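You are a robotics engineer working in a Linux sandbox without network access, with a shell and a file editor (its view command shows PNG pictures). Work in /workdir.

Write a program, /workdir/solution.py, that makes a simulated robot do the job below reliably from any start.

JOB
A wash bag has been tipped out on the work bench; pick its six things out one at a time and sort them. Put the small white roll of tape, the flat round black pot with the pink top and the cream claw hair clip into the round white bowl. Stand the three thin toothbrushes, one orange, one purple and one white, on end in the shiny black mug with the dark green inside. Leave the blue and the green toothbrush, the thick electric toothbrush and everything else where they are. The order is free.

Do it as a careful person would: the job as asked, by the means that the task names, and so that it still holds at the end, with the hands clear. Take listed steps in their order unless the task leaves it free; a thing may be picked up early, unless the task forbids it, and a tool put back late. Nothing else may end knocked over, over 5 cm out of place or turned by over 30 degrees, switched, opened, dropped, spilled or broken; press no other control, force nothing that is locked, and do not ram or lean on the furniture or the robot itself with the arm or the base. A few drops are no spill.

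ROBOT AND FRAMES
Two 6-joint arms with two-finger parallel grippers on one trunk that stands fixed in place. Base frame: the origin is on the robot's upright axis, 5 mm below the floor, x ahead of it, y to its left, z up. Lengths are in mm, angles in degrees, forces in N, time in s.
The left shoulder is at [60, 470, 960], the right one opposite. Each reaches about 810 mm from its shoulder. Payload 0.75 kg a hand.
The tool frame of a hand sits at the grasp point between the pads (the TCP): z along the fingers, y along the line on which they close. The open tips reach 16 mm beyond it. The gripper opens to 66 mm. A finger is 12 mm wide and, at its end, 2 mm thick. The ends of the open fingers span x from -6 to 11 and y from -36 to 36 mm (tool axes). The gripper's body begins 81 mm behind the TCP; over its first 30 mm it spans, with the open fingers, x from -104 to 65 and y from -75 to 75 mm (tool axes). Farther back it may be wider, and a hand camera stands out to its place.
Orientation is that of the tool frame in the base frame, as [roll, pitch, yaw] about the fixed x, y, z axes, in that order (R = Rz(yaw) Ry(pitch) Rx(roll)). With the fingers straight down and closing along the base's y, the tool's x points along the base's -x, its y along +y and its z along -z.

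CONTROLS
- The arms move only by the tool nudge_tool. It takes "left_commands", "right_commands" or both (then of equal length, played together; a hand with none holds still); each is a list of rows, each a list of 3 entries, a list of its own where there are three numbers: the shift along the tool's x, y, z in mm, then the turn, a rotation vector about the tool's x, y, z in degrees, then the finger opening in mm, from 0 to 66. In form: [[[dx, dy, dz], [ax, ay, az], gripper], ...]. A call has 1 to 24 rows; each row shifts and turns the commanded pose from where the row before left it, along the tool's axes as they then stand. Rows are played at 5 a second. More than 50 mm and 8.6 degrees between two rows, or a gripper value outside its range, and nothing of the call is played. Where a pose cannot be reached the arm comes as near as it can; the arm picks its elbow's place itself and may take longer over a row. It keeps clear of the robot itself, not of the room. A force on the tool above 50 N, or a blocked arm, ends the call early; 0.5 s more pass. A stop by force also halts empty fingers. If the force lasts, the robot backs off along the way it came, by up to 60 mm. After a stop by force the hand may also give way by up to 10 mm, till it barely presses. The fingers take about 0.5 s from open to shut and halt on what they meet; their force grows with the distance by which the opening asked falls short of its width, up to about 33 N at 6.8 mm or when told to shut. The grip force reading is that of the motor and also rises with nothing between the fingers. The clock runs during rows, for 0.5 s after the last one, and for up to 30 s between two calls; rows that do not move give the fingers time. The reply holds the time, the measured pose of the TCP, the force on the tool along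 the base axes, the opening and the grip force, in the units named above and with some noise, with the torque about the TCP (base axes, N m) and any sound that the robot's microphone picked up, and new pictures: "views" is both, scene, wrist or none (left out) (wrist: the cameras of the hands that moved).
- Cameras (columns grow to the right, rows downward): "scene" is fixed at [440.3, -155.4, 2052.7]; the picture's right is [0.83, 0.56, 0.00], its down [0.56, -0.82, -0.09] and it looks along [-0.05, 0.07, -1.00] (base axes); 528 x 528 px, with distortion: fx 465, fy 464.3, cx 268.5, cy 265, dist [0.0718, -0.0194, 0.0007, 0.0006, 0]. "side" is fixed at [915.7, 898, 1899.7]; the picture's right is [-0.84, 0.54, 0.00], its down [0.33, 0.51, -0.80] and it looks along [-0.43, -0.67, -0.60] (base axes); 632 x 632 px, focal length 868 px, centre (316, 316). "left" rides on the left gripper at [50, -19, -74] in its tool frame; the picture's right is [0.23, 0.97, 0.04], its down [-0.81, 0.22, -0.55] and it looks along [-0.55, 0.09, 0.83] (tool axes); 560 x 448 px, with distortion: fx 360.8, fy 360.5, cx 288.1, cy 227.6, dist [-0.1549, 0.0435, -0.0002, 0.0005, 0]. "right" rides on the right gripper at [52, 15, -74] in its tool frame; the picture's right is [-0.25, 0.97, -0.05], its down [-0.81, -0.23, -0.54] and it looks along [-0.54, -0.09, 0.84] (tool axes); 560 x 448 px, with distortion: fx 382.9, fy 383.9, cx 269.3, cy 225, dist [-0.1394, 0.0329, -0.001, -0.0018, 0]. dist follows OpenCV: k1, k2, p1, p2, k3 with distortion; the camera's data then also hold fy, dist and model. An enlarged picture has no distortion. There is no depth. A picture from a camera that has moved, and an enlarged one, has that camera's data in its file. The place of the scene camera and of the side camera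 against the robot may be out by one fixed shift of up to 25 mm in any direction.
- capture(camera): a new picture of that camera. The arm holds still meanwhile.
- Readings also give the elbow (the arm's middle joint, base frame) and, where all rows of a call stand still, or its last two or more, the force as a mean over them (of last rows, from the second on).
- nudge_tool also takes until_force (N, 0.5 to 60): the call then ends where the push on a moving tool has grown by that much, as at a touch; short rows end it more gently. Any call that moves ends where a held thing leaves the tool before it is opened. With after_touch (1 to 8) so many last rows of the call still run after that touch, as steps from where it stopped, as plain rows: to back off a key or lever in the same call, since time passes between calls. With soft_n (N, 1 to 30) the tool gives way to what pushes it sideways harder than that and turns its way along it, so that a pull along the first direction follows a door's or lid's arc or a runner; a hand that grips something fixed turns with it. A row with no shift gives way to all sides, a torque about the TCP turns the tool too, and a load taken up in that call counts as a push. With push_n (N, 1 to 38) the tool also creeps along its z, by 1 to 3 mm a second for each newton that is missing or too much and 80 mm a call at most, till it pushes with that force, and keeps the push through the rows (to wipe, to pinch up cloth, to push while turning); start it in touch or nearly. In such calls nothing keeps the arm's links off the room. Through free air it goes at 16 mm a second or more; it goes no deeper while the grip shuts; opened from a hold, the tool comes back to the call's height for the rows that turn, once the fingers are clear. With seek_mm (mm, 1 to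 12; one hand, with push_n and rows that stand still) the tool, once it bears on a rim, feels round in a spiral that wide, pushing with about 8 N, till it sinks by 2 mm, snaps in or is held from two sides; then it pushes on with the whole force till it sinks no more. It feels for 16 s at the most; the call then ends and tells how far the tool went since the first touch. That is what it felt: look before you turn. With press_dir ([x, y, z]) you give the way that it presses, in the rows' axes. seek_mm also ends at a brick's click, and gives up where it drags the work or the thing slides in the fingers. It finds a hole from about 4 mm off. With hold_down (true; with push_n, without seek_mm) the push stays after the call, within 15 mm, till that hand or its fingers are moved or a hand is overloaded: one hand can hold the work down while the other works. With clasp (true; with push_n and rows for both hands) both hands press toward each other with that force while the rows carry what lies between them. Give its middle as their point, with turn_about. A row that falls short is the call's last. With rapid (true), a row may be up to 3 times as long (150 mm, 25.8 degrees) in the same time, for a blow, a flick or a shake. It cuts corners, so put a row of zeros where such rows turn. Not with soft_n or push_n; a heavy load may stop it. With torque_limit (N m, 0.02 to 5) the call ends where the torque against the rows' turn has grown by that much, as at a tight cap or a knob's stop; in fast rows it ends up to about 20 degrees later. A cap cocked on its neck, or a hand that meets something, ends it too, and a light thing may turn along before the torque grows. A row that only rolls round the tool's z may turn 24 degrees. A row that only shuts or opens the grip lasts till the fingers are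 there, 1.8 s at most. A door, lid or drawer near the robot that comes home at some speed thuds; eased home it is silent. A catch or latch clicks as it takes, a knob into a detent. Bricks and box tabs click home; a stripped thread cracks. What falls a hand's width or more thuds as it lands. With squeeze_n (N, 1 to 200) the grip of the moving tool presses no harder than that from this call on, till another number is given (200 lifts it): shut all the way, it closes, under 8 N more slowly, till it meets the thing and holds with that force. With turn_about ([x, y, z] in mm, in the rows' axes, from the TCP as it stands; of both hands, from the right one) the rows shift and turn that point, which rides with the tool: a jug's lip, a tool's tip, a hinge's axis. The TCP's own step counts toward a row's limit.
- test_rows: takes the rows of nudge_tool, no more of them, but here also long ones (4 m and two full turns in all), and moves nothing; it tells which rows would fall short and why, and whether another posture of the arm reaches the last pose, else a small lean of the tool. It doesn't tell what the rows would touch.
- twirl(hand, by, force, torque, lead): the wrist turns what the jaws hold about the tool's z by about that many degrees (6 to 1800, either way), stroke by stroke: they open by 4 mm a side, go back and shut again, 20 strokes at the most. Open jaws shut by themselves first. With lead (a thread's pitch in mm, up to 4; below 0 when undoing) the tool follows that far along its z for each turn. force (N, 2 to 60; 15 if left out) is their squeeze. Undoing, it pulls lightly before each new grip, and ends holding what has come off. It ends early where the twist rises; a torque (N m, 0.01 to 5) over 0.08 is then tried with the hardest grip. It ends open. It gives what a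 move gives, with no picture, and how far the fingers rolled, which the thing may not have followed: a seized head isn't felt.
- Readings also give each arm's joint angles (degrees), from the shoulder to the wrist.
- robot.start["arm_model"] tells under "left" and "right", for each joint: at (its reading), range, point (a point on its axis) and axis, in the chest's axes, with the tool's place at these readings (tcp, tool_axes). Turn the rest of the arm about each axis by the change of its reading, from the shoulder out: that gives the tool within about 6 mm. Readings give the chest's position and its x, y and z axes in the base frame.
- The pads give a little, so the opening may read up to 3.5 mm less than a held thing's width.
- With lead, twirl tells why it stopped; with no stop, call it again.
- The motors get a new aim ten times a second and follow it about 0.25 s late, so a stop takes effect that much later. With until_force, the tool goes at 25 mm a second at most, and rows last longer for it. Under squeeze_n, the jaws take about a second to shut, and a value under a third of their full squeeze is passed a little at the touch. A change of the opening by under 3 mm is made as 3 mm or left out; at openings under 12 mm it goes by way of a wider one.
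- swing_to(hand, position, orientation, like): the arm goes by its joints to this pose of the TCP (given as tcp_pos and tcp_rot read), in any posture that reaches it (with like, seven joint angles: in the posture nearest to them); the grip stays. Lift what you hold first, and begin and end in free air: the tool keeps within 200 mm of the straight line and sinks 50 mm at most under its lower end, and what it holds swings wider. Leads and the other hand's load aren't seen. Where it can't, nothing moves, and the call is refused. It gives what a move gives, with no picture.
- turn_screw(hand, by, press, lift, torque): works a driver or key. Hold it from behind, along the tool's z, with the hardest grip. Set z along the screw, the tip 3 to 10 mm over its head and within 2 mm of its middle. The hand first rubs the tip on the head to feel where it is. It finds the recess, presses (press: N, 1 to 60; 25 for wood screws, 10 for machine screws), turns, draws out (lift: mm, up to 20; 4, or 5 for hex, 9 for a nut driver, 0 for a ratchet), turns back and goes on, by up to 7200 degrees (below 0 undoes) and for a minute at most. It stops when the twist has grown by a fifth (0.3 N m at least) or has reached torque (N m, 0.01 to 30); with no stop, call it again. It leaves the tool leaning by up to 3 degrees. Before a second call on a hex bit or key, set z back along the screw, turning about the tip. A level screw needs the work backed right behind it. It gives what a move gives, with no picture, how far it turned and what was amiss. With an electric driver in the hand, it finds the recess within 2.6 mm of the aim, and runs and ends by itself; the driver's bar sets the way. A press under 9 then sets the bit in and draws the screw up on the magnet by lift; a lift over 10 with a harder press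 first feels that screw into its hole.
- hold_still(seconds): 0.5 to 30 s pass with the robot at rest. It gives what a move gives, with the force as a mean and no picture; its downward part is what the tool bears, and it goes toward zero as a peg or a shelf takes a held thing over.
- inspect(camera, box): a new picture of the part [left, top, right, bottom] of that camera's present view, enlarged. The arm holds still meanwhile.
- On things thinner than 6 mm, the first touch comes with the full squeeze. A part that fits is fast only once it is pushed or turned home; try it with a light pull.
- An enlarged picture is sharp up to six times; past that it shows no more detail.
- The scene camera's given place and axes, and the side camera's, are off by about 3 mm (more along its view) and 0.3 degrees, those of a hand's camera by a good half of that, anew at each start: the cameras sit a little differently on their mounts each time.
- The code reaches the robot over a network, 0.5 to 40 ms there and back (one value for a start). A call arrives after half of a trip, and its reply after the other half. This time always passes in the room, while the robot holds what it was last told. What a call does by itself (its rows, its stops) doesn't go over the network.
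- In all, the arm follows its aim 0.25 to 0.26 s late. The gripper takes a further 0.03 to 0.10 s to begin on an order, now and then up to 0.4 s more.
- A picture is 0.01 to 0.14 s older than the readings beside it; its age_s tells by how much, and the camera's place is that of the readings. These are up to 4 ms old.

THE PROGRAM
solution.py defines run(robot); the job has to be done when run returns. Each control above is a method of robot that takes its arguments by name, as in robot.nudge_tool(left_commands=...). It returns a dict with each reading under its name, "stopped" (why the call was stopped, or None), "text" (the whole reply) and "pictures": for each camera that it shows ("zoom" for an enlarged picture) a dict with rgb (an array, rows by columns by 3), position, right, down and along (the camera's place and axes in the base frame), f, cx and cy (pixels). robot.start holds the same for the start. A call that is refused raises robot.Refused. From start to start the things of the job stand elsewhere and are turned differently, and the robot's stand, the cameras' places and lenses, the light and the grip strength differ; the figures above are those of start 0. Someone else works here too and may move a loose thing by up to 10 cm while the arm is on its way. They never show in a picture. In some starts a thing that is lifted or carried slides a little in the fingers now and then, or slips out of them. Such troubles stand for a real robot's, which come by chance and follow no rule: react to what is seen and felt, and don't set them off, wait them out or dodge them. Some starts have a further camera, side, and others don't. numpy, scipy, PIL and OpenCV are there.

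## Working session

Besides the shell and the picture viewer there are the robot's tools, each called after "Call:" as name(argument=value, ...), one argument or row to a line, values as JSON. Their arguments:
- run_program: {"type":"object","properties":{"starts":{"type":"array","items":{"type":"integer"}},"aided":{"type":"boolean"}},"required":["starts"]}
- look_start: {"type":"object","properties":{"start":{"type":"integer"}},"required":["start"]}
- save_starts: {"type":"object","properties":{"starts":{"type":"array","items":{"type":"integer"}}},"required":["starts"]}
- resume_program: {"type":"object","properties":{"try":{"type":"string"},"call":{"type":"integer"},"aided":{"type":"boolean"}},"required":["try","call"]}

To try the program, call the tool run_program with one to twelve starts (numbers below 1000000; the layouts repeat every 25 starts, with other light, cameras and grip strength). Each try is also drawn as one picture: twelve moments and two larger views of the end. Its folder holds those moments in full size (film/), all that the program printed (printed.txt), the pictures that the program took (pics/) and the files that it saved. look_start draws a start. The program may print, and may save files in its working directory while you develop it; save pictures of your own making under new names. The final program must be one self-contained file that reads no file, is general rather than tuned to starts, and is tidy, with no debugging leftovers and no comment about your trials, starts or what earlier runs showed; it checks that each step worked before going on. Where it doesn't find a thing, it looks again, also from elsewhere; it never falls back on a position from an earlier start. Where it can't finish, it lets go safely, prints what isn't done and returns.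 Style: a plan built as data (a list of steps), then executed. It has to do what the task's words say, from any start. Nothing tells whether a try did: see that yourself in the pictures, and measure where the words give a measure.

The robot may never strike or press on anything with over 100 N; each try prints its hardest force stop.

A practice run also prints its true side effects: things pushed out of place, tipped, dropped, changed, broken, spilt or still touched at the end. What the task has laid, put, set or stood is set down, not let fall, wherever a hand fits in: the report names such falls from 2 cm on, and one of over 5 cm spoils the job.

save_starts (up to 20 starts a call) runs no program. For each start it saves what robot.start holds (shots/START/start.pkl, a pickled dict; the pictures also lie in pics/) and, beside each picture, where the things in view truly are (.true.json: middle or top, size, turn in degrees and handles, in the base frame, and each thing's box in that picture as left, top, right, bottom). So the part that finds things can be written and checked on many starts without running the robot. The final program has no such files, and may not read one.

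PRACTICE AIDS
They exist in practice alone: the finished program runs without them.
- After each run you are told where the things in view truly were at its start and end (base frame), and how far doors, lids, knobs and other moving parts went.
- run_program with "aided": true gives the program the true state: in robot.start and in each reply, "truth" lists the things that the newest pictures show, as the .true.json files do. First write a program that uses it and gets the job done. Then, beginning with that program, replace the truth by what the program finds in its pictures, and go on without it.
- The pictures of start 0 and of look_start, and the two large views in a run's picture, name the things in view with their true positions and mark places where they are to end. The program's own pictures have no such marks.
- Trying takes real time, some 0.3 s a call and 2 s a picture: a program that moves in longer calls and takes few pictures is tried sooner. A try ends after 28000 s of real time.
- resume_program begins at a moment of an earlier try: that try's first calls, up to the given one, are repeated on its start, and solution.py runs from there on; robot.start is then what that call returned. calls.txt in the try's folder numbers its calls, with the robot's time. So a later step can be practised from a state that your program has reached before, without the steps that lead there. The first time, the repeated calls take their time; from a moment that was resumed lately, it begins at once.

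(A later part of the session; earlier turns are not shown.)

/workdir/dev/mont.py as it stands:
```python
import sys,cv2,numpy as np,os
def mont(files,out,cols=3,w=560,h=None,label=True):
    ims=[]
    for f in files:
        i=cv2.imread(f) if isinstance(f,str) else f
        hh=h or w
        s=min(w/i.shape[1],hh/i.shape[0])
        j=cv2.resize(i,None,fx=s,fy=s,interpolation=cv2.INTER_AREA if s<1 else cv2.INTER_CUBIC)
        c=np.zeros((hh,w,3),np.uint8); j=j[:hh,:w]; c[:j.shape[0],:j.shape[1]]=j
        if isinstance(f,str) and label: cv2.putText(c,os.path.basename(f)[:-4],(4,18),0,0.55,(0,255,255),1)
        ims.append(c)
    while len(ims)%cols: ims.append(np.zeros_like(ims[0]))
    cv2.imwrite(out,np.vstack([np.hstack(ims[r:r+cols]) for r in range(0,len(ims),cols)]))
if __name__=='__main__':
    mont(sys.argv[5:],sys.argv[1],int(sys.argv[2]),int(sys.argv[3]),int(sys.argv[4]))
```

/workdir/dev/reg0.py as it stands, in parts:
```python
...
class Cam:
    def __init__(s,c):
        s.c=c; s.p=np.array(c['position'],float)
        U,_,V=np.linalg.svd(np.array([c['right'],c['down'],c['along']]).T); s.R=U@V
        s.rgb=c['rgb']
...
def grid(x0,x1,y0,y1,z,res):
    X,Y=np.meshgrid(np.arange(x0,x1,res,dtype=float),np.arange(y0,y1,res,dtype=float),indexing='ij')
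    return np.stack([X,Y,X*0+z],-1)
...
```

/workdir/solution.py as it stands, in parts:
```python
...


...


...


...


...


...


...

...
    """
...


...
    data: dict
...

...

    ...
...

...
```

View /workdir/pics/a.png

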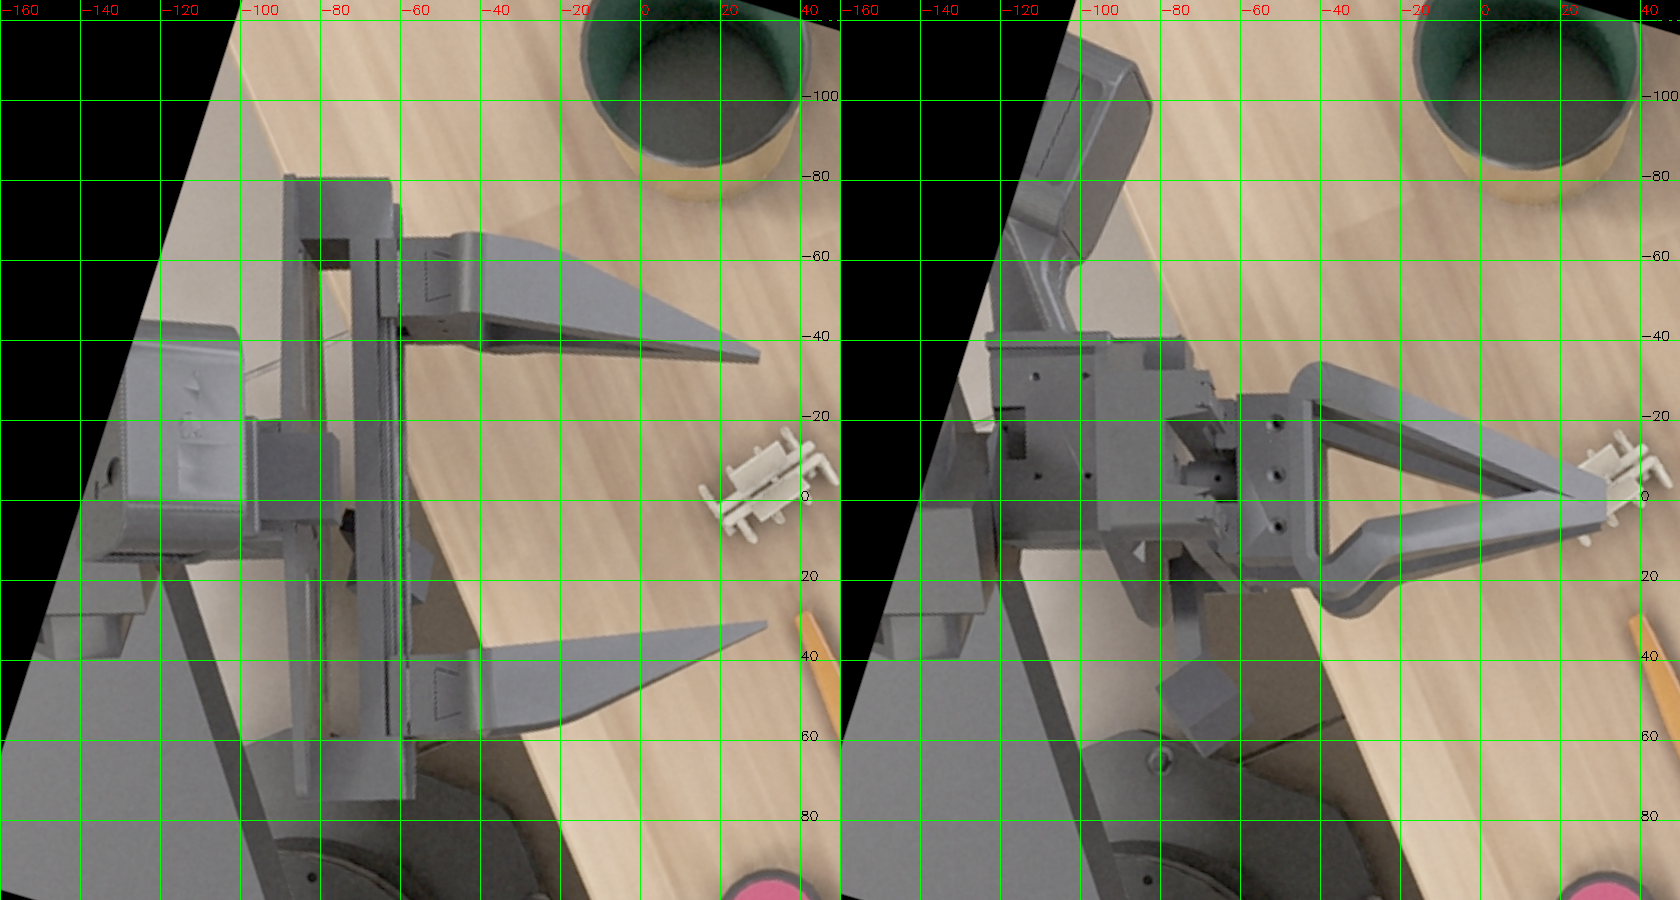

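```bash
cd /workdir
cat > dev/p1_base.py <<'E'
import itertools
from dataclasses import dataclass, replace

import cv2
import numpy as np
from scipy.optimize import least_squares, minimize
from scipy.spatial import cKDTree
from scipy.spatial.transform import Rotation

# ------------------------------------------------------------------ geometry
# Poses are 4x4 matrices in mm; most helpers also take stacks of them.

X, Y, Z = np.eye(3)


def pose(position=(0, 0, 0), rotation=np.eye(3)):
    position, rotation = np.asarray(position, float), np.asarray(rotation, float)
    out = np.zeros(np.broadcast_shapes(position.shape[:-1], rotation.shape[:-2]) + (4, 4))
    out[..., :3, :3], out[..., :3, 3], out[..., 3, 3] = rotation, position, 1
    return out


def turn(axis, degrees):
    """Pure rotation(s) about a unit axis."""
    vectors = np.multiply.outer(np.radians(degrees), axis)
    matrices = Rotation.from_rotvec(vectors.reshape(-1, 3)).as_matrix()
    return pose(rotation=matrices.reshape(vectors.shape + (3,)))


def apply(frame, points):
    return points @ np.swapaxes(frame[..., :3, :3], -1, -2) + frame[..., None, :3, 3]


def difference(new, old):
    """Shift (mm) and rotation vector (rad) from one pose to another, in base axes."""
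    return np.r_[new[:3, 3] - old[:3, 3], Rotation.from_matrix(new[:3, :3] @ old[:3, :3].T).as_rotvec()]


def displaced(frame, change):
    return pose(frame[:3, 3] + change[:3], Rotation.from_rotvec(change[3:]).as_matrix() @ frame[:3, :3])


def combinations(*values):
    """Every combination of the given values, as one flat array per argument."""
    return [grid.ravel() for grid in np.meshgrid(*values, indexing='ij')]


def circle(radius, z=0.0, count=32):
    angle = np.linspace(0, 2 * np.pi, count, endpoint=False)
    return np.c_[radius * np.cos(angle), radius * np.sin(angle), np.full(count, z)]


# ---------------------------------------------------------------- kinematics
# Joints (degrees): waist, shoulder, elbow, forearm roll, wrist pitch, wrist roll.

SHOULDERS = {'left': np.array([60.0, 470, 960]), 'right': np.array([60.0, -470, 960])}
JOINT_SIGNS = {'left': np.array([-1, 1, 1, -1, 1, -1]), 'right': np.ones(6)}
UPPER_ARM, FOREARM, HAND, UPPER_ARM_BEND = 305.85, 300.0, 199.7, 11.23
JOINT_AXES = (Z, Y, Y, Z, Y, Z)
LINK_LENGTHS = (0, UPPER_ARM, FOREARM, 0, HAND, 0)
JOINT_LOW = np.array([-100, -60, 38, -120, 15, -168])
JOINT_HIGH = np.array([100, 66, 160, 120, 118, 168])


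def link_frames(side, joints):
    """The frame at the far end of each link; the last is the tool's."""
    angles = np.asarray(joints, float) + [0, UPPER_ARM_BEND, -UPPER_ARM_BEND, 0, 0, 0]
    frames = [pose(SHOULDERS[side])]
    for i, (axis, length) in enumerate(zip(JOINT_AXES, LINK_LENGTHS)):
        frames.append(frames[-1] @ turn(axis, angles[..., i]) @ pose(length * Z))
    return frames[1:]


def forward(side, joints):
    return link_frames(side, joints)[-1]


def inverse(side, tool):
    """Joints for tool pose(s), elbow up and wrist bent forward; NaN where out of reach."""
    wrist = tool[..., :3, 3] - HAND * tool[..., :3, 2] - SHOULDERS[side]
    span = np.linalg.norm(wrist, axis=-1)
    with np.errstate(invalid='ignore'):
        rise = np.arccos((UPPER_ARM ** 2 + span ** 2 - FOREARM ** 2) / (2 * UPPER_ARM * span))
        fold = np.arccos((span ** 2 - UPPER_ARM ** 2 - FOREARM ** 2) / (2 * UPPER_ARM * FOREARM))
    waist = np.degrees(np.arctan2(wrist[..., 1], wrist[..., 0]))
    lean = np.degrees(np.arctan2(np.hypot(wrist[..., 0], wrist[..., 1]), wrist[..., 2]) - rise)
    forearm = turn(Z, waist) @ turn(Y, np.nan_to_num(lean + np.degrees(fold)))
    rest = np.swapaxes(forearm, -1, -2) @ tool
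    return np.stack([waist, lean - UPPER_ARM_BEND, np.degrees(fold) + UPPER_ARM_BEND,
                     np.degrees(np.arctan2(rest[..., 1, 2], rest[..., 0, 2])),
                     np.degrees(np.arccos(np.clip(rest[..., 2, 2], -1, 1))),
                     np.degrees(np.arctan2(rest[..., 2, 1], -rest[..., 2, 0]))], axis=-1)


def jacobian(side, joints):
    """Shift (mm) and rotation (rad) of the tool for one degree of each joint."""
    tool = forward(side, joints)
    return np.array([difference(moved, tool) * 100 for moved in forward(side, joints + np.eye(6) / 100)]).T


def shifted(side, joints, shift, keep_turn=False):
    """Joints that shift the tool.

    The elbow sticks and would make the shoulder reverse, so unless the tool has to keep its
    orientation the elbow stays nearly still and the tool is allowed to nod a little instead.
    """
    target = displaced(forward(side, joints), np.r_[shift, 0, 0, 0])
    weights = np.r_[1, 1, 1, [100 if keep_turn else 5] * 3]
    reluctance = np.diag([0.003, 0.003, 0.003 if keep_turn else 0.5, 0.003, 0.003, 0.003])
    result = np.array(joints, float)
    for _ in range(5):
        miss = np.r_[difference(target, forward(side, result)) * weights, reluctance @ (joints - result)]
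        slope = np.vstack([jacobian(side, result) * weights[:, None], reluctance])
        result += np.linalg.lstsq(slope, miss, rcond=None)[0]
    return result


# ------------------------------------------------------------------- cameras

@dataclass
class Picture:
    """A picture with its lens data and its camera's pose (x right, y down, z along the view)."""
    data: dict
    frame: np.ndarray

    @classmethod
    def of(cls, data):
        axes = Rotation.from_matrix(np.array([data['right'], data['down'], data['along']]).T)
        return cls(data, pose(data['position'], axes.as_matrix()))

    @property
    def eye(self):
        return self.frame[:3, 3]

    def project(self, points):
        local = (points - self.eye).astype(np.float32) @ self.frame[:3, :3].astype(np.float32)
        depth = np.maximum(local[..., 2], 1)
        x, y = local[..., 0] / depth, local[..., 1] / depth
        r2 = x * x + y * y
        if self.data.get('dist') is not None:
            k1, k2, p1, p2, k3 = map(float, self.data['dist'])
            gain = 1 + r2 * (k1 + r2 * (k2 + r2 * k3))
            x, y = (x * gain + 2 * p1 * x * y + p2 * (r2 + 2 * x * x),
                    y * gain + 2 * p2 * x * y + p1 * (r2 + 2 * y * y))
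        pixels = np.stack([self.data['cx'] - 0.5 + self.data['f'] * x,
                           self.data['cy'] - 0.5 + self.data.get('fy', self.data['f']) * y], axis=-1)
        pixels[(depth <= 1) | (r2 > 1.8)] = -1000
        return pixels.astype(np.float32)

    def colours_at(self, points):
        """Colours at a 2-D array of points, and which of the points are in view."""
        pixels, rgb = self.project(points), self.data['rgb']
        column, row = pixels[..., 0], pixels[..., 1]
        seen = (column >= 0) & (row >= 0) & (column <= rgb.shape[1] - 1) & (row <= rgb.shape[0] - 1)
        return cv2.remap(rgb, pixels, None, cv2.INTER_LINEAR, borderMode=cv2.BORDER_REPLICATE), seen

E
cat dev/p1_base.py > solution.py; cat >> solution.py <<'E'
import pickle
PARK={'left':np.array([0,-27,97,0,108,0.]),'right':np.array([-15,-27,97,0,108,0.])}
class A:
    def __init__(s,robot,side,log):
        s.robot,s.side,s.log=robot,side,log; s.read(robot.start); s.aim=s.q.copy()
    def read(s,r):
        s.T=pose(r[s.side+'_tcp_pos'],Rotation.from_euler('xyz',r[s.side+'_tcp_rot'],degrees=True).as_matrix()); s.q=inverse(s.side,s.T); s.r=r
    def go(s,q,op=66,pic=False,tag=''):
        for attempt in range(3):
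            dense=forward(s.side,np.linspace(s.aim,q,21))
            d=np.array([difference(b,a) for a,b in zip(dense,dense[1:])])
            n=int(max(np.linalg.norm(d[:,:3],axis=1).max()*20/(45/(attempt+1)),np.degrees(np.linalg.norm(d[:,3:],axis=1).max())*20/8.3))+1
            P=forward(s.side,np.linspace(s.aim,q,n+1)); S=np.linalg.inv(P[:-1])@P[1:]
            rows=[[m[:3,3].tolist(),Rotation.from_matrix(m[:3,:3]).as_rotvec(degrees=True).tolist(),op] for m in S]+[[[0,0,0],[0,0,0],op]]*(2 if pic else 0)
            for i in range(0,len(rows),24):
                r=s.robot.nudge_tool(**{s.side+'_commands':rows[i:i+24]},**({'views':'wrist'} if pic and i+24>=len(rows) else {})); s.read(r)
                if r['stopped']: break
            s.log.append(('go',(s.side,q,tag),r))
            if r['stopped'] or 'out of reach' in r['text']:
                print('STOP',s.side,q.round(),s.q.round(),(r['stopped'] or 'reach')[:80]); s.aim=s.q.copy()
            else: s.aim=np.array(q,float); return
def run(robot):
    log=[('start',None,robot.start)]
    zb=[t for t in robot.start['truth'] if t['name']=='toothbrush'][0]['foot_top_z'][0]
    arms={h:A(robot,h,log) for h in SHOULDERS}
    try:
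        for h,a in arms.items(): a.go(PARK[h])
        sc=Picture.of(robot.start['pictures']['scene'])
        pts=np.stack(combinations(np.arange(270,800,20),np.arange(-640,520,20),[800,930]),-1)
        u=sc.project(pts); u=u[((u>0)&(u<527)).all(1)]
        lo,hi=u.min(0),u.max(0); size=400*sc.data['f']/(sc.eye[2]-860)
        n=np.ceil((hi-lo)/(size-4)).astype(int)
        for x in np.linspace(lo[0],hi[0]-size,n[0]):
            for y in np.linspace(lo[1],hi[1]-size,n[1]):
                if ((u>[x,y])&(u<[x+size,y+size])).all(1).sum()>10:
                    log.append(('zoom','scene',robot.inspect(camera='scene',box=[int(max(x,0)),int(max(y,0)),int(x+size),int(y+size)])))
        for h,a in arms.items():
            sg=1 if h=='left' else -1
            def cfg(x,y,z,tilt,roll,side=0):
                p=np.array([x,sg*y,z]); d=p-SHOULDERS[h]
                q=inverse(h,pose(p)@turn(Z,np.degrees(np.arctan2(d[1],d[0]))+side)@turn(Y,180-tilt)@turn(Z,roll))
                assert (q>JOINT_LOW-5).all() and (q<JOINT_HIGH+3).all(),q
                return q
            a.go(cfg(400,170,1160,12,0),pic=True)
            a.go(cfg(450,150,zb+190,25,150*sg),pic=True)
            a.go(cfg(430,300,zb+190,5,60*sg),pic=True)
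            a.go(cfg(450,30,zb+170,30,-60*sg),pic=True)
            p=[t for t in robot.start['truth'] if t['name']=='tape roll'][0]['centre']
            y=np.clip(p[1],-60,30)
            a.go(cfg(420,sg*y,zb+170,35,0),pic=True)
            for t in range(5,45,3):
                try: q=cfg(420,sg*y,zb+85,t,0)
                except AssertionError: continue
                if q[2]>40: break
            a.go(shifted(h,q,50*Z),pic=True,tag='hover')
            T=forward(h,q)[:3,3]
            for dz in (12,12,0,0,0):
                a.go(shifted(h,a.aim,T+dz*Z-a.T[:3,3]),tag=('creep',T+dz*Z))
            a.go(a.aim,pic=True,op=40)
            a.go(shifted(h,q,130*Z))
            if h=='right':
                a.go(cfg(480,330,zb+240,65,130,40),pic=True)
                a.go(cfg(480,250,zb+240,60,-130,-30),pic=True)
            a.go(PARK[h])
    finally:
        pickle.dump(log,open('log.pkl','wb'))
E
python3 -c "
import solution as s,numpy as np
q=np.array([40,20,60,10,90,30.]);print(s.inverse('right',s.forward('right',q)))
q2=s.shifted('right',q,[0,0,55]);print(q2,s.difference(s.forward('right',q2),s.forward('right',q)))"
```

```text
[40. 20. 60. 10. 90. 30.]
[39.61620231 14.22045857 59.79275699 10.98448155 85.74843853 30.69017699] [-1.39433848e-02 -1.15453794e-02  5.49845296e+01  1.29788372e-01
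 -1.19970818e-01 -2.74441241e-02]
```

Call:
run_program(
  starts=[1,2,6,13,16,20,24,36],
  aided=true,
)

```text
start 1: the program ran to its end; ended at 77 s after 39 calls; force stops 0; side effects: none; picture: runs/006_start1/film.png
truly, at the start (base frame, mm): tape roll middle [454.0, 71.0, 830.0], turned 99.0 degrees; washing bowl middle [384.0, 279.0, 845.0], turned 65.0 degrees; gel pot middle [344.0, -12.0, 825.0], turned 69.0 degrees; hair clip middle [348.0, -78.0, 835.0], turned 7.0 degrees; toothbrush middle [594.0, -14.0, 824.0], turned -2.0 degrees; tooth mug middle [504.0, -154.0, 865.0], turned 127.0 degrees; toothbrush middle [475.0, 68.0, 824.0], turned 95.0 degrees; toothbrush middle [428.0, 59.0, 824.0], turned 111.0 degrees; fifth hair clip jaw middle [347.0, -91.0, 835.0], turned to -0.0 degrees (shut 0.0, open 45.0); saline bottle cap middle [638.0, -94.0, 908.0], turned -64.0 degrees; battery tester middle [562.0, 78.0, 831.0], turned -80.0 degrees; battery tester slider middle [585.0, 48.0, 844.0], slid to -0.0 (shut 0.0, open 13.0); saline bottle middle [638.0, -94.0, 865.0], turned -64.0 degrees; comb middle [534.0, 392.0, 819.0], turned -77.0 degrees; rechargeable battery middle [624.0, 220.0, 828.0], turned -84.0 degrees
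truly, at the end (base frame, mm): tape roll middle [454.0, 71.0, 830.0], turned 99.0 degrees; washing bowl middle [384.0, 279.0, 845.0], turned 65.0 degrees; gel pot middle [344.0, -12.0, 825.0], turned 69.0 degrees; hair clip middle [348.0, -78.0, 835.0], turned 7.0 degrees; toothbrush middle [594.0, -14.0, 824.0], turned -2.0 degrees; tooth mug middle [504.0, -154.0, 865.0], turned 127.0 degrees; toothbrush middle [475.0, 68.0, 824.0], turned 95.0 degrees; toothbrush middle [428.0, 59.0, 824.0], turned 111.0 degrees; second monday morning lid middle [409.0, -604.0, 837.0], turned to -0.0 degrees (shut 0.0, open 115.0); second tuesday morning lid middle [413.0, -630.0, 837.0], turned to -0.0 degrees (shut 0.0, open 115.0); second wednesday morning lid middle [416.0, -656.0, 837.0], turned to -0.0 degrees (shut 0.0, open 115.0); cleaning cloth middle [377.0, 604.0, 820.0], its own corners [[469.0, 548.0, 820.0], [434.0, 691.0, 820.0], [289.0, 659.0, 820.0], [325.0, 515.0, 821.0]], 100% lying open; second thursday morning lid middle [420.0, -682.0, 837.0], turned to -0.0 degrees (shut 0.0, open 115.0); morning pill organiser middle [423.0, -681.0, 827.0], turned -82.0 degrees; second friday morning lid middle [423.0, -708.0, 837.0], turned to -0.0 degrees (shut 0.0, open 115.0); second saturday morning lid middle [427.0, -734.0, 837.0], turned to -0.0 degrees (shut 0.0, open 115.0)
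truly, parts that move: fifth hair clip jaw turns from 0 (shut) to 45 (open) degrees: -0 at the start, -0 to -0 on the way, -0 at the end; battery tester slider slides from 0 (shut) to 13 (open) mm: -0 at the start, -0 to -0 on the way, -0 at the end; second monday morning lid turns from 0 (shut) to 115 (open) degrees: -0 at the start, -0 to -0 on the way, -0 at the end; second tuesday morning lid turns from 0 (shut) to 115 (open) degrees: -0 at the start, -0 to -0 on the way, -0 at the end; second wednesday morning lid turns from 0 (shut) to 115 (open) degrees: -0 at the start, -0 to -0 on the way, -0 at the end; second thursday morning lid turns from 0 (shut) to 115 (open) degrees: -0 at the start, -0 to -0 on the way, -0 at the end; second friday morning lid turns from 0 (shut) to 115 (open) degrees: -0 at the start, -0 to -0 on the way, -0 at the end; second saturday morning lid turns from 0 (shut) to 115 (open) degrees: -0 at the start, -0 to -0 on the way, -0 at the end

start 2: the program ran to its end; ended at 72 s after 41 calls; force stops 0; side effects: none; picture: runs/006_start2/film.png
truly, at the start (base frame, mm): tape roll middle [535.0, -143.0, 922.0], turned 88.0 degrees; washing bowl middle [527.0, 112.0, 934.0], turned -139.0 degrees; gel pot middle [431.0, -134.0, 913.0], turned -155.0 degrees; hair clip middle [401.0, -265.0, 924.0], turned -57.0 degrees; toothbrush middle [584.0, -176.0, 912.0], turned 90.0 degrees; tooth mug middle [536.0, -502.0, 957.0], turned 62.0 degrees; toothbrush middle [550.0, -169.0, 912.0], turned 88.0 degrees; toothbrush middle [510.0, -169.0, 912.0], turned 84.0 degrees; fifth hair clip jaw middle [389.0, -271.0, 923.0], turned to -0.0 degrees (shut 0.0, open 45.0); cleaning cloth middle [506.0, 445.0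, 907.0], its own corners [[603.0, 373.0, 907.0], [578.0, 536.0, 907.0], [414.0, 515.0, 907.0], [439.0, 351.0, 908.0]], 100% lying open; folded glasses middle [558.0, 631.0, 926.0], turned -102.0 degrees
truly, at the end (base frame, mm): tape roll middle [535.0, -143.0, 922.0], turned 88.0 degrees; washing bowl middle [527.0, 112.0, 934.0], turned -139.0 degrees; gel pot middle [431.0, -134.0, 913.0], turned -155.0 degrees; hair clip middle [401.0, -265.0, 924.0], turned -57.0 degrees; toothbrush middle [584.0, -176.0, 912.0], turned 90.0 degrees; tooth mug middle [536.0, -502.0, 957.0], turned 62.0 degrees; toothbrush middle [550.0, -169.0, 912.0], turned 88.0 degrees; toothbrush middle [510.0, -169.0, 912.0], turned 84.0 degrees; cleaning cloth middle [506.0, 445.0, 907.0], its own corners [[603.0, 373.0, 907.0], [578.0, 536.0, 907.0], [414.0, 515.0, 907.0], [439.0, 351.0, 908.0]], 100% lying open; fifth hair clip jaw middle [389.0, -271.0, 923.0], turned to -0.0 degrees (shut 0.0, open 45.0)
truly, parts that move: fifth hair clip jaw turns from 0 (shut) to 45 (open) degrees: -0 at the start, -0 to -0 on the way, -0 at the end; dental drawer slides from 0 (shut) to 348 (open) mm: 0 at the start, 0 to 0 on the way, 0 at the end; battery tester slider slides from 0 (shut) to 15 (open) mm: -0 at the start, -0 to -0 on the way, -0 at the end; pill crusher lever turns from -75 (shut) to 0 (open) degrees: -75 at the start, -75 to -75 on the way, -75 at the end

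start 6: the program ran to its end; ended at 77 s after 39 calls; force stops 0; side effects: none; picture: runs/006_start6/film.png
truly, at the start (base frame, mm): tape roll middle [425.0, -84.0, 851.0], turned 91.0 degrees; washing bowl middle [428.0, 214.0, 866.0], turned -51.0 degrees; gel pot middle [362.0, 43.0, 844.0], turned -15.0 degrees; hair clip middle [307.0, -147.0, 855.0], turned 10.0 degrees; toothbrush middle [505.0, -139.0, 842.0], turned -87.0 degrees; tooth mug middle [371.0, -348.0, 883.0], turned 91.0 degrees; toothbrush middle [454.0, -110.0, 842.0], turned 98.0 degrees; toothbrush middle [409.0, -103.0, 842.0], turned 88.0 degrees; fifth hair clip jaw middle [307.0, -162.0, 855.0], turned to -0.0 degrees (shut 0.0, open 45.0); saline bottle cap middle [585.0, -215.0, 933.0], turned -82.0 degrees; saline bottle middle [585.0, -215.0, 886.0], turned -82.0 degrees; rechargeable battery middle [596.0, 52.0, 846.0], turned -76.0 degrees; pill crusher lever middle [634.0, -361.0, 928.0], turned to -75.0 degrees (shut -75.0, open 0.0); rechargeable battery middle [625.0, 60.0, 846.0], turned -76.0 degrees; battery tester middle [644.0, -86.0, 849.0], turned -78.0 degrees; dental drawer middle [448.0, 23.0, 706.0], slid to 0.0 (shut 0.0, open 320.0)
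truly, at the end (base frame, mm): tape roll middle [425.0, -84.0, 851.0], turned 91.0 degrees; washing bowl middle [428.0, 214.0, 866.0], turned -51.0 degrees; gel pot middle [362.0, 43.0, 844.0], turned -15.0 degrees; hair clip middle [307.0, -147.0, 855.0], turned 10.0 degrees; toothbrush middle [505.0, -139.0, 842.0], turned -87.0 degrees; tooth mug middle [371.0, -348.0, 883.0], turned 91.0 degrees; toothbrush middle [454.0, -110.0, 842.0], turned 98.0 degrees; toothbrush middle [409.0, -103.0, 842.0], turned 88.0 degrees; cleaning cloth middle [375.0, 456.0, 837.0], its own corners [[467.0, 394.0, 837.0], [437.0, 543.0, 837.0], [287.0, 517.0, 837.0], [317.0, 367.0, 838.0]], 100% lying open; water jug middle [542.0, 383.0, 898.0], turned 48.0 degrees; tablet middle [523.0, -549.0, 841.0], turned -63.0 degrees; second monday morning lid middle [350.0, -790.0, 854.0], turned to -0.0 degrees (shut 0.0, open 115.0); tablet middle [536.0, -575.0, 841.0], turned -63.0 degrees; second tuesday morning lid middle [352.0, -816.0, 854.0], turned to -0.0 degrees (shut 0.0, open 115.0); tablet middle [555.0, -533.0, 841.0], turned -63.0 degrees; tablet middle [549.0, -601.0, 841.0], turned -63.0 degrees
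truly, parts that move: fifth hair clip jaw turns from 0 (shut) to 45 (open) degrees: -0 at the start, -0 to -0 on the way, -0 at the end; pill crusher lever turns from -75 (shut) to 0 (open) degrees: -75 at the start, -75 to -75 on the way, -75 at the end; dental drawer slides from 0 (shut) to 320 (open) mm: 0 at the start, 0 to 0 on the way, 0 at the end; second monday morning lid turns from 0 (shut) to 115 (open) degrees: -0 at the start, -0 to -0 on the way, -0 at the end; battery tester slider slides from 0 (shut) to 14 (open) mm: -0 at the start, -0 to -0 on the way, -0 at the end; second tuesday morning lid turns from 0 (shut) to 115 (open) degrees: -0 at the start, -0 to -0 on the way, -0 at the end

start 13: the program ran to its end; ended at 74 s after 41 calls; force stops 0; side effects: none; picture: runs/006_start13/film.png
truly, at the start (base frame, mm): tape roll middle [415.0, -141.0, 823.0], turned 80.0 degrees; washing bowl middle [430.0, 47.0, 837.0], turned -148.0 degrees; gel pot middle [309.0, -104.0, 818.0], turned -107.0 degrees; hair clip middle [364.0, -283.0, 828.0], turned 138.0 degrees; toothbrush middle [490.0, -168.0, 817.0], turned 97.0 degrees; tooth mug middle [430.0, -439.0, 857.0], turned -40.0 degrees; toothbrush middle [444.0, -166.0, 817.0], turned 87.0 degrees; toothbrush middle [400.0, -164.0, 817.0], turned 97.0 degrees; saline bottle cap middle [536.0, -320.0, 914.0], turned -92.0 degrees; fifth hair clip jaw middle [374.0, -274.0, 827.0], turned to -0.0 degrees (shut 0.0, open 45.0); cleaning cloth middle [452.0, 384.0, 813.0], its own corners [[532.0, 312.0, 813.0], [524.0, 460.0, 813.0], [376.0, 454.0, 813.0], [385.0, 306.0, 813.0]], 100% lying open; folded glasses middle [513.0, 546.0, 829.0], turned -107.0 degrees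; saline bottle middle [536.0, -320.0, 865.0], turned -92.0 degrees
truly, at the end (base frame, mm): tape roll middle [415.0, -141.0, 823.0], turned 80.0 degrees; washing bowl middle [430.0, 47.0, 837.0], turned -148.0 degrees; gel pot middle [309.0, -104.0, 818.0], turned -107.0 degrees; hair clip middle [364.0, -283.0, 828.0], turned 138.0 degrees; toothbrush middle [490.0, -168.0, 817.0], turned 97.0 degrees; tooth mug middle [430.0, -439.0, 857.0], turned -40.0 degrees; toothbrush middle [444.0, -166.0, 817.0], turned 87.0 degrees; toothbrush middle [400.0, -164.0, 817.0], turned 97.0 degrees; tablet middle [448.0, -632.0, 816.0], turned -137.0 degrees; cleaning cloth middle [452.0, 384.0, 813.0], its own corners [[532.0, 312.0, 813.0], [524.0, 460.0, 813.0], [376.0, 454.0, 813.0], [385.0, 306.0, 813.0]], 100% lying open; tablet middle [470.0, -612.0, 816.0], turned -137.0 degrees; folded glasses middle [513.0, 546.0, 829.0], turned -107.0 degrees; tablet middle [491.0, -592.0, 816.0], turned -137.0 degrees; tablet dish middle [481.0, -624.0, 815.0], turned -137.0 degrees; tablet middle [471.0, -656.0, 816.0], turned -137.0 degrees; saline bottle cap middle [536.0, -320.0, 914.0], turned -92.0 degrees
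truly, parts that move: fifth hair clip jaw turns from 0 (shut) to 45 (open) degrees: -0 at the start, -0 to -0 on the way, -0 at the end; battery drawer slides from 0 (shut) to 310 (open) mm: 0 at the start, 0 to 0 on the way, 0 at the end; dental drawer slides from 0 (shut) to 310 (open) mm: 0 at the start, 0 to 0 on the way, 0 at the end; battery tester slider slides from 0 (shut) to 13 (open) mm: -0 at the start, -0 to -0 on the way, -0 at the end; pill crusher lever turns from -75 (shut) to 0 (open) degrees: -75 at the start, -75 to -75 on the way, -75 at the end

start 16: the program crashed; ended at 18 s after 14 calls; force stops 0; side effects: none; picture: runs/006_start16/film.png
truly, at the start (base frame, mm): tape roll middle [497.0, -105.0, 926.0], turned 88.0 degrees; washing bowl middle [492.0, 242.0, 940.0], turned -169.0 degrees; gel pot middle [380.0, -18.0, 917.0], turned -24.0 degrees; hair clip middle [388.0, -178.0, 929.0], turned 163.0 degrees; toothbrush middle [553.0, -136.0, 916.0], turned 91.0 degrees; tooth mug middle [442.0, -387.0, 960.0], turned 137.0 degrees; toothbrush middle [510.0, -122.0, 916.0], turned 87.0 degrees; toothbrush middle [476.0, -119.0, 916.0], turned 87.0 degrees; fifth hair clip jaw middle [394.0, -164.0, 928.0], turned to -0.0 degrees (shut 0.0, open 45.0); cleaning cloth middle [476.0, 479.0, 911.0], its own corners [[571.0, 406.0, 911.0], [548.0, 569.0, 911.0], [385.0, 549.0, 911.0], [408.0, 386.0, 912.0]], 100% lying open; folded glasses middle [529.0, 663.0, 930.0], turned -102.0 degrees; water jug middle [676.0, 475.0, 971.0], turned 124.0 degrees; battery tester slider middle [647.0, -214.0, 938.0], slid to -0.0 (shut 0.0, open 15.0)
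truly, at the end (base frame, mm): tape roll middle [497.0, -105.0, 926.0], turned 88.0 degrees; washing bowl middle [492.0, 242.0, 940.0], turned -169.0 degrees; gel pot middle [380.0, -18.0, 917.0], turned -24.0 degrees; hair clip middle [388.0, -178.0, 929.0], turned 163.0 degrees; toothbrush middle [553.0, -136.0, 916.0], turned 91.0 degrees; tooth mug middle [442.0, -387.0, 960.0], turned 137.0 degrees; toothbrush middle [510.0, -122.0, 916.0], turned 87.0 degrees; toothbrush middle [476.0, -119.0, 916.0], turned 87.0 degrees; fifth hair clip jaw middle [394.0, -164.0, 928.0], turned to -0.0 degrees (shut 0.0, open 45.0); rechargeable battery middle [695.0, -51.0, 919.0], turned -42.0 degrees; comb middle [645.0, 204.0, 910.0], turned -68.0 degrees; rechargeable battery middle [717.0, -27.0, 919.0], turned -42.0 degrees; dental drawer middle [528.0, 9.0, 770.0], slid to 0.0 (shut 0.0, open 345.0); battery tray middle [727.0, -15.0, 916.0], turned -42.0 degrees; battery tester middle [655.0, -174.0, 924.0], turned -128.0 degrees; rechargeable battery middle [739.0, -3.0, 919.0], turned -42.0 degrees
truly, parts that move: fifth hair clip jaw turns from 0 (shut) to 45 (open) degrees: -0 at the start, -0 to -0 on the way, -0 at the end; battery tester slider slides from 0 (shut) to 15 (open) mm: -0 at the start, -0 to -0 on the way, -0 at the end; dental drawer slides from 0 (shut) to 345 (open) mm: 0 at the start, 0 to 0 on the way, 0 at the end; battery drawer slides from 0 (shut) to 345 (open) mm: 0 at the start, 0 to 0 on the way, 0 at the end
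Traceback (most recent call last):
  File "solution.py", line 206, in run
    a.go(cfg(420,sg*y,zb+170,35,0),pic=True)
         ~~~^^^^^^^^^^^^^^^^^^^^^^
  File "solution.py", line 198, in cfg
    assert (q>JOINT_LOW-5).all() and (q<JOINT_HIGH+3).all(),q
           ^^^^^^^^^^^^^^^^^^^^^^^^^^^^^^^^^^^^^^^^^^^^^^^^
AssertionError: [-5.58138775e+01  4.07796487e+01  3.10957836e+01  1.25883929e-16
  7.31245677e+01 -2.81911390e-16]

start 20: the program ran to its end; ended at 72 s after 41 calls; force stops 0; side effects: none; picture: runs/006_start20/film.png
truly, at the start (base frame, mm): tape roll middle [400.0, -121.0, 834.0], turned 85.0 degrees; washing bowl middle [421.0, 53.0, 850.0], turned -7.0 degrees; gel pot middle [354.0, -88.0, 830.0], turned 86.0 degrees; hair clip middle [324.0, -206.0, 840.0], turned 152.0 degrees; toothbrush middle [463.0, -149.0, 829.0], turned 81.0 degrees; tooth mug middle [456.0, -361.0, 870.0], turned 67.0 degrees; toothbrush middle [504.0, -167.0, 829.0], turned 84.0 degrees; toothbrush middle [424.0, -152.0, 829.0], turned 86.0 degrees; cleaning cloth middle [415.0, 406.0, 824.0], its own corners [[501.0, 338.0, 824.0], [483.0, 488.0, 824.0], [333.0, 472.0, 824.0], [352.0, 322.0, 825.0]], 100% lying open; folded glasses middle [466.0, 575.0, 841.0], turned -103.0 degrees; pill crusher lever middle [598.0, -395.0, 914.0], turned to -75.0 degrees (shut -75.0, open 0.0); saline bottle cap middle [633.0, -313.0, 923.0], turned -116.0 degrees; fifth hair clip jaw middle [332.0, -195.0, 840.0], turned to -0.0 degrees (shut 0.0, open 45.0); water jug middle [583.0, 321.0, 879.0], turned 112.0 degrees; pill crusher middle [574.0, -422.0, 842.0], turned -42.0 degrees; scarf ring middle [602.0, 521.0, 829.0], turned 87.0 degrees
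truly, at the end (base frame, mm): tape roll middle [400.0, -121.0, 834.0], turned 85.0 degrees; washing bowl middle [421.0, 53.0, 850.0], turned -7.0 degrees; gel pot middle [354.0, -88.0, 830.0], turned 86.0 degrees; hair clip middle [324.0, -206.0, 840.0], turned 152.0 degrees; toothbrush middle [463.0, -149.0, 829.0], turned 81.0 degrees; tooth mug middle [456.0, -361.0, 870.0], turned 67.0 degrees; toothbrush middle [504.0, -167.0, 829.0], turned 84.0 degrees; toothbrush middle [424.0, -152.0, 829.0], turned 86.0 degrees; cleaning cloth middle [415.0, 406.0, 824.0], its own corners [[501.0, 338.0, 824.0], [483.0, 488.0, 824.0], [333.0, 472.0, 824.0], [352.0, 322.0, 825.0]], 100% lying open; folded glasses middle [466.0, 575.0, 841.0], turned -103.0 degrees; tablet middle [503.0, -574.0, 828.0], turned -84.0 degrees; tablet middle [506.0, -604.0, 828.0], turned -84.0 degrees; tablet middle [509.0, -634.0, 828.0], turned -84.0 degrees; tablet dish middle [522.0, -602.0, 827.0], turned -84.0 degrees; tablet middle [536.0, -570.0, 828.0], turned -84.0 degrees; second monday morning lid middle [305.0, -819.0, 842.0], turned to -0.0 degrees (shut 0.0, open 115.0)
truly, parts that move: pill crusher lever turns from -75 (shut) to 0 (open) degrees: -75 at the start, -75 to -75 on the way, -75 at the end; fifth hair clip jaw turns from 0 (shut) to 45 (open) degrees: -0 at the start, -0 to -0 on the way, -0 at the end; battery tester slider slides from 0 (shut) to 13 (open) mm: -0 at the start, -0 to -0 on the way, -0 at the end; battery drawer slides from 0 (shut) to 317 (open) mm: 0 at the start, 0 to 0 on the way, 0 at the end; dental drawer slides from 0 (shut) to 317 (open) mm: 0 at the start, 0 to 0 on the way, 0 at the end; nebuliser power switch turns from -11 (shut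) to 11 (open) degrees: -11 at the start, -11 to -11 on the way, -11 at the end; second monday morning lid turns from 0 (shut) to 115 (open) degrees: -0 at the start, -0 to -0 on the way, -0 at the end

start 24: the program ran to its end; ended at 73 s after 41 calls; force stops 0; side effects: none; picture: runs/006_start24/film.png
truly, at the start (base frame, mm): tape roll middle [413.0, -141.0, 833.0], turned 86.0 degrees; washing bowl middle [455.0, 162.0, 848.0], turned -34.0 degrees; gel pot middle [331.0, -69.0, 828.0], turned -17.0 degrees; hair clip middle [345.0, -241.0, 838.0], turned -126.0 degrees; toothbrush middle [487.0, -204.0, 826.0], turned -92.0 degrees; tooth mug middle [319.0, -362.0, 867.0], turned 175.0 degrees; toothbrush middle [442.0, -175.0, 826.0], turned 81.0 degrees; toothbrush middle [398.0, -156.0, 826.0], turned 89.0 degrees; pill crusher lever middle [503.0, -435.0, 911.0], turned to -75.0 degrees (shut -75.0, open 0.0); folded glasses middle [479.0, 557.0, 839.0], turned -105.0 degrees; cleaning cloth middle [423.0, 391.0, 822.0], its own corners [[507.0, 321.0, 822.0], [493.0, 470.0, 822.0], [343.0, 459.0, 822.0], [358.0, 309.0, 823.0]], 100% lying open; pill crusher middle [495.0, -470.0, 839.0], turned -13.0 degrees; saline bottle cap middle [567.0, -253.0, 913.0], turned -65.0 degrees; fifth hair clip jaw middle [335.0, -231.0, 837.0], turned to -0.0 degrees (shut 0.0, open 45.0); saline bottle middle [567.0, -253.0, 868.0], turned -65.0 degrees; tablet middle [490.0, -599.0, 826.0], turned -77.0 degrees
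truly, at the end (base frame, mm): tape roll middle [413.0, -141.0, 833.0], turned 86.0 degrees; washing bowl middle [455.0, 162.0, 848.0], turned -34.0 degrees; gel pot middle [331.0, -69.0, 828.0], turned -17.0 degrees; hair clip middle [345.0, -241.0, 838.0], turned -126.0 degrees; toothbrush middle [487.0, -204.0, 826.0], turned -92.0 degrees; tooth mug middle [319.0, -362.0, 867.0], turned 175.0 degrees; toothbrush middle [442.0, -175.0, 826.0], turned 81.0 degrees; toothbrush middle [398.0, -156.0, 826.0], turned 89.0 degrees; pill crusher lever middle [503.0, -435.0, 911.0], turned to -75.0 degrees (shut -75.0, open 0.0); cleaning cloth middle [423.0, 391.0, 822.0], its own corners [[507.0, 321.0, 822.0], [493.0, 470.0, 822.0], [343.0, 459.0, 822.0], [358.0, 309.0, 823.0]], 100% lying open; folded glasses middle [479.0, 557.0, 839.0], turned -105.0 degrees; pill crusher middle [495.0, -470.0, 839.0], turned -13.0 degrees; tablet middle [490.0, -599.0, 826.0], turned -77.0 degrees; tablet middle [497.0, -630.0, 826.0], turned -77.0 degrees; tablet middle [521.0, -592.0, 826.0], turned -77.0 degrees; tablet dish middle [512.0, -627.0, 825.0], turned -77.0 degrees
truly, parts that move: pill crusher lever turns from -75 (shut) to 0 (open) degrees: -75 at the start, -75 to -75 on the way, -75 at the end; fifth hair clip jaw turns from 0 (shut) to 45 (open) degrees: -0 at the start, -0 to -0 on the way, -0 at the end; battery drawer slides from 0 (shut) to 316 (open) mm: 0 at the start, 0 to 0 on the way, 0 at the end; dental drawer slides from 0 (shut) to 316 (open) mm: 0 at the start, 0 to 0 on the way, 0 at the end; battery tester slider slides from 0 (shut) to 13 (open) mm: -0 at the start, -0 to -0 on the way, -0 at the end; nebuliser power switch turns from -11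 (shut) to 11 (open) degrees: -11 at the start, -11 to -11 on the way, -11 at the end

start 36: the program ran to its end; ended at 76 s after 41 calls; force stops 0; side effects: none; picture: runs/006_start36/film.png
truly, at the start (base frame, mm): tape roll middle [508.0, 14.0, 817.0], turned 95.0 degrees; washing bowl middle [445.0, 261.0, 831.0], turned -39.0 degrees; gel pot middle [422.0, -29.0, 810.0], turned 48.0 degrees; hair clip middle [427.0, -119.0, 820.0], turned 153.0 degrees; toothbrush middle [568.0, -9.0, 808.0], turned 104.0 degrees; tooth mug middle [523.0, -204.0, 848.0], turned 177.0 degrees; toothbrush middle [531.0, -14.0, 808.0], turned 98.0 degrees; toothbrush middle [493.0, -15.0, 808.0], turned 99.0 degrees; fifth hair clip jaw middle [435.0, -107.0, 820.0], turned to -0.0 degrees (shut 0.0, open 45.0); rechargeable battery middle [590.0, 165.0, 811.0], turned -70.0 degrees; rechargeable battery middle [613.0, 174.0, 811.0], turned -70.0 degrees; battery tray middle [625.0, 178.0, 809.0], turned -70.0 degrees; comb middle [585.0, 331.0, 803.0], turned -102.0 degrees; rechargeable battery middle [637.0, 182.0, 811.0], turned -70.0 degrees; rechargeable battery middle [661.0, 191.0, 811.0], turned -70.0 degrees; pill crusher lever middle [639.0, -217.0, 891.0], turned to -75.0 degrees (shut -75.0, open 0.0)
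truly, at the end (base frame, mm): tape roll middle [508.0, 14.0, 817.0], turned 95.0 degrees; washing bowl middle [445.0, 261.0, 831.0], turned -39.0 degrees; gel pot middle [422.0, -29.0, 810.0], turned 48.0 degrees; hair clip middle [427.0, -119.0, 820.0], turned 153.0 degrees; toothbrush middle [568.0, -9.0, 808.0], turned 104.0 degrees; tooth mug middle [523.0, -204.0, 848.0], turned 177.0 degrees; toothbrush middle [531.0, -14.0, 808.0], turned 98.0 degrees; toothbrush middle [493.0, -15.0, 808.0], turned 99.0 degrees; cleaning cloth middle [419.0, 524.0, 804.0], its own corners [[511.0, 473.0, 804.0], [472.0, 613.0, 804.0], [330.0, 576.0, 804.0], [370.0, 435.0, 805.0]], 100% lying open; second monday morning lid middle [493.0, -664.0, 821.0], turned to -0.0 degrees (shut 0.0, open 115.0); second tuesday morning lid middle [497.0, -688.0, 821.0], turned to -0.0 degrees (shut 0.0, open 115.0); second wednesday morning lid middle [501.0, -713.0, 821.0], turned to -0.0 degrees (shut 0.0, open 115.0)
truly, parts that move: fifth hair clip jaw turns from 0 (shut) to 45 (open) degrees: -0 at the start, -0 to -0 on the way, -0 at the end; pill crusher lever turns from -75 (shut) to 0 (open) degrees: -75 at the start, -75 to -75 on the way, -75 at the end; second monday morning lid turns from 0 (shut) to 115 (open) degrees: -0 at the start, -0 to -0 on the way, -0 at the end; second tuesday morning lid turns from 0 (shut) to 115 (open) degrees: -0 at the start, -0 to -0 on the way, -0 at the end; dental drawer slides from 0 (shut) to 306 (open) mm: 0 at the start, 0 to 0 on the way, 0 at the end; battery tester slider slides from 0 (shut) to 13 (open) mm: -0 at the start, -0 to -0 on the way, -0 at the end; second wednesday morning lid turns from 0 (shut) to 115 (open) degrees: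 -0 at the start, -0 to -0 on the way, -0 at the end
```

```bash
cd /workdir; cp solution.py dev/collect1.py; ls runs
```

```text
003_start0
004_start0
004_start4
005_start0
006_start1
006_start13
006_start16
006_start2
006_start20
006_start24
006_start36
006_start6
```

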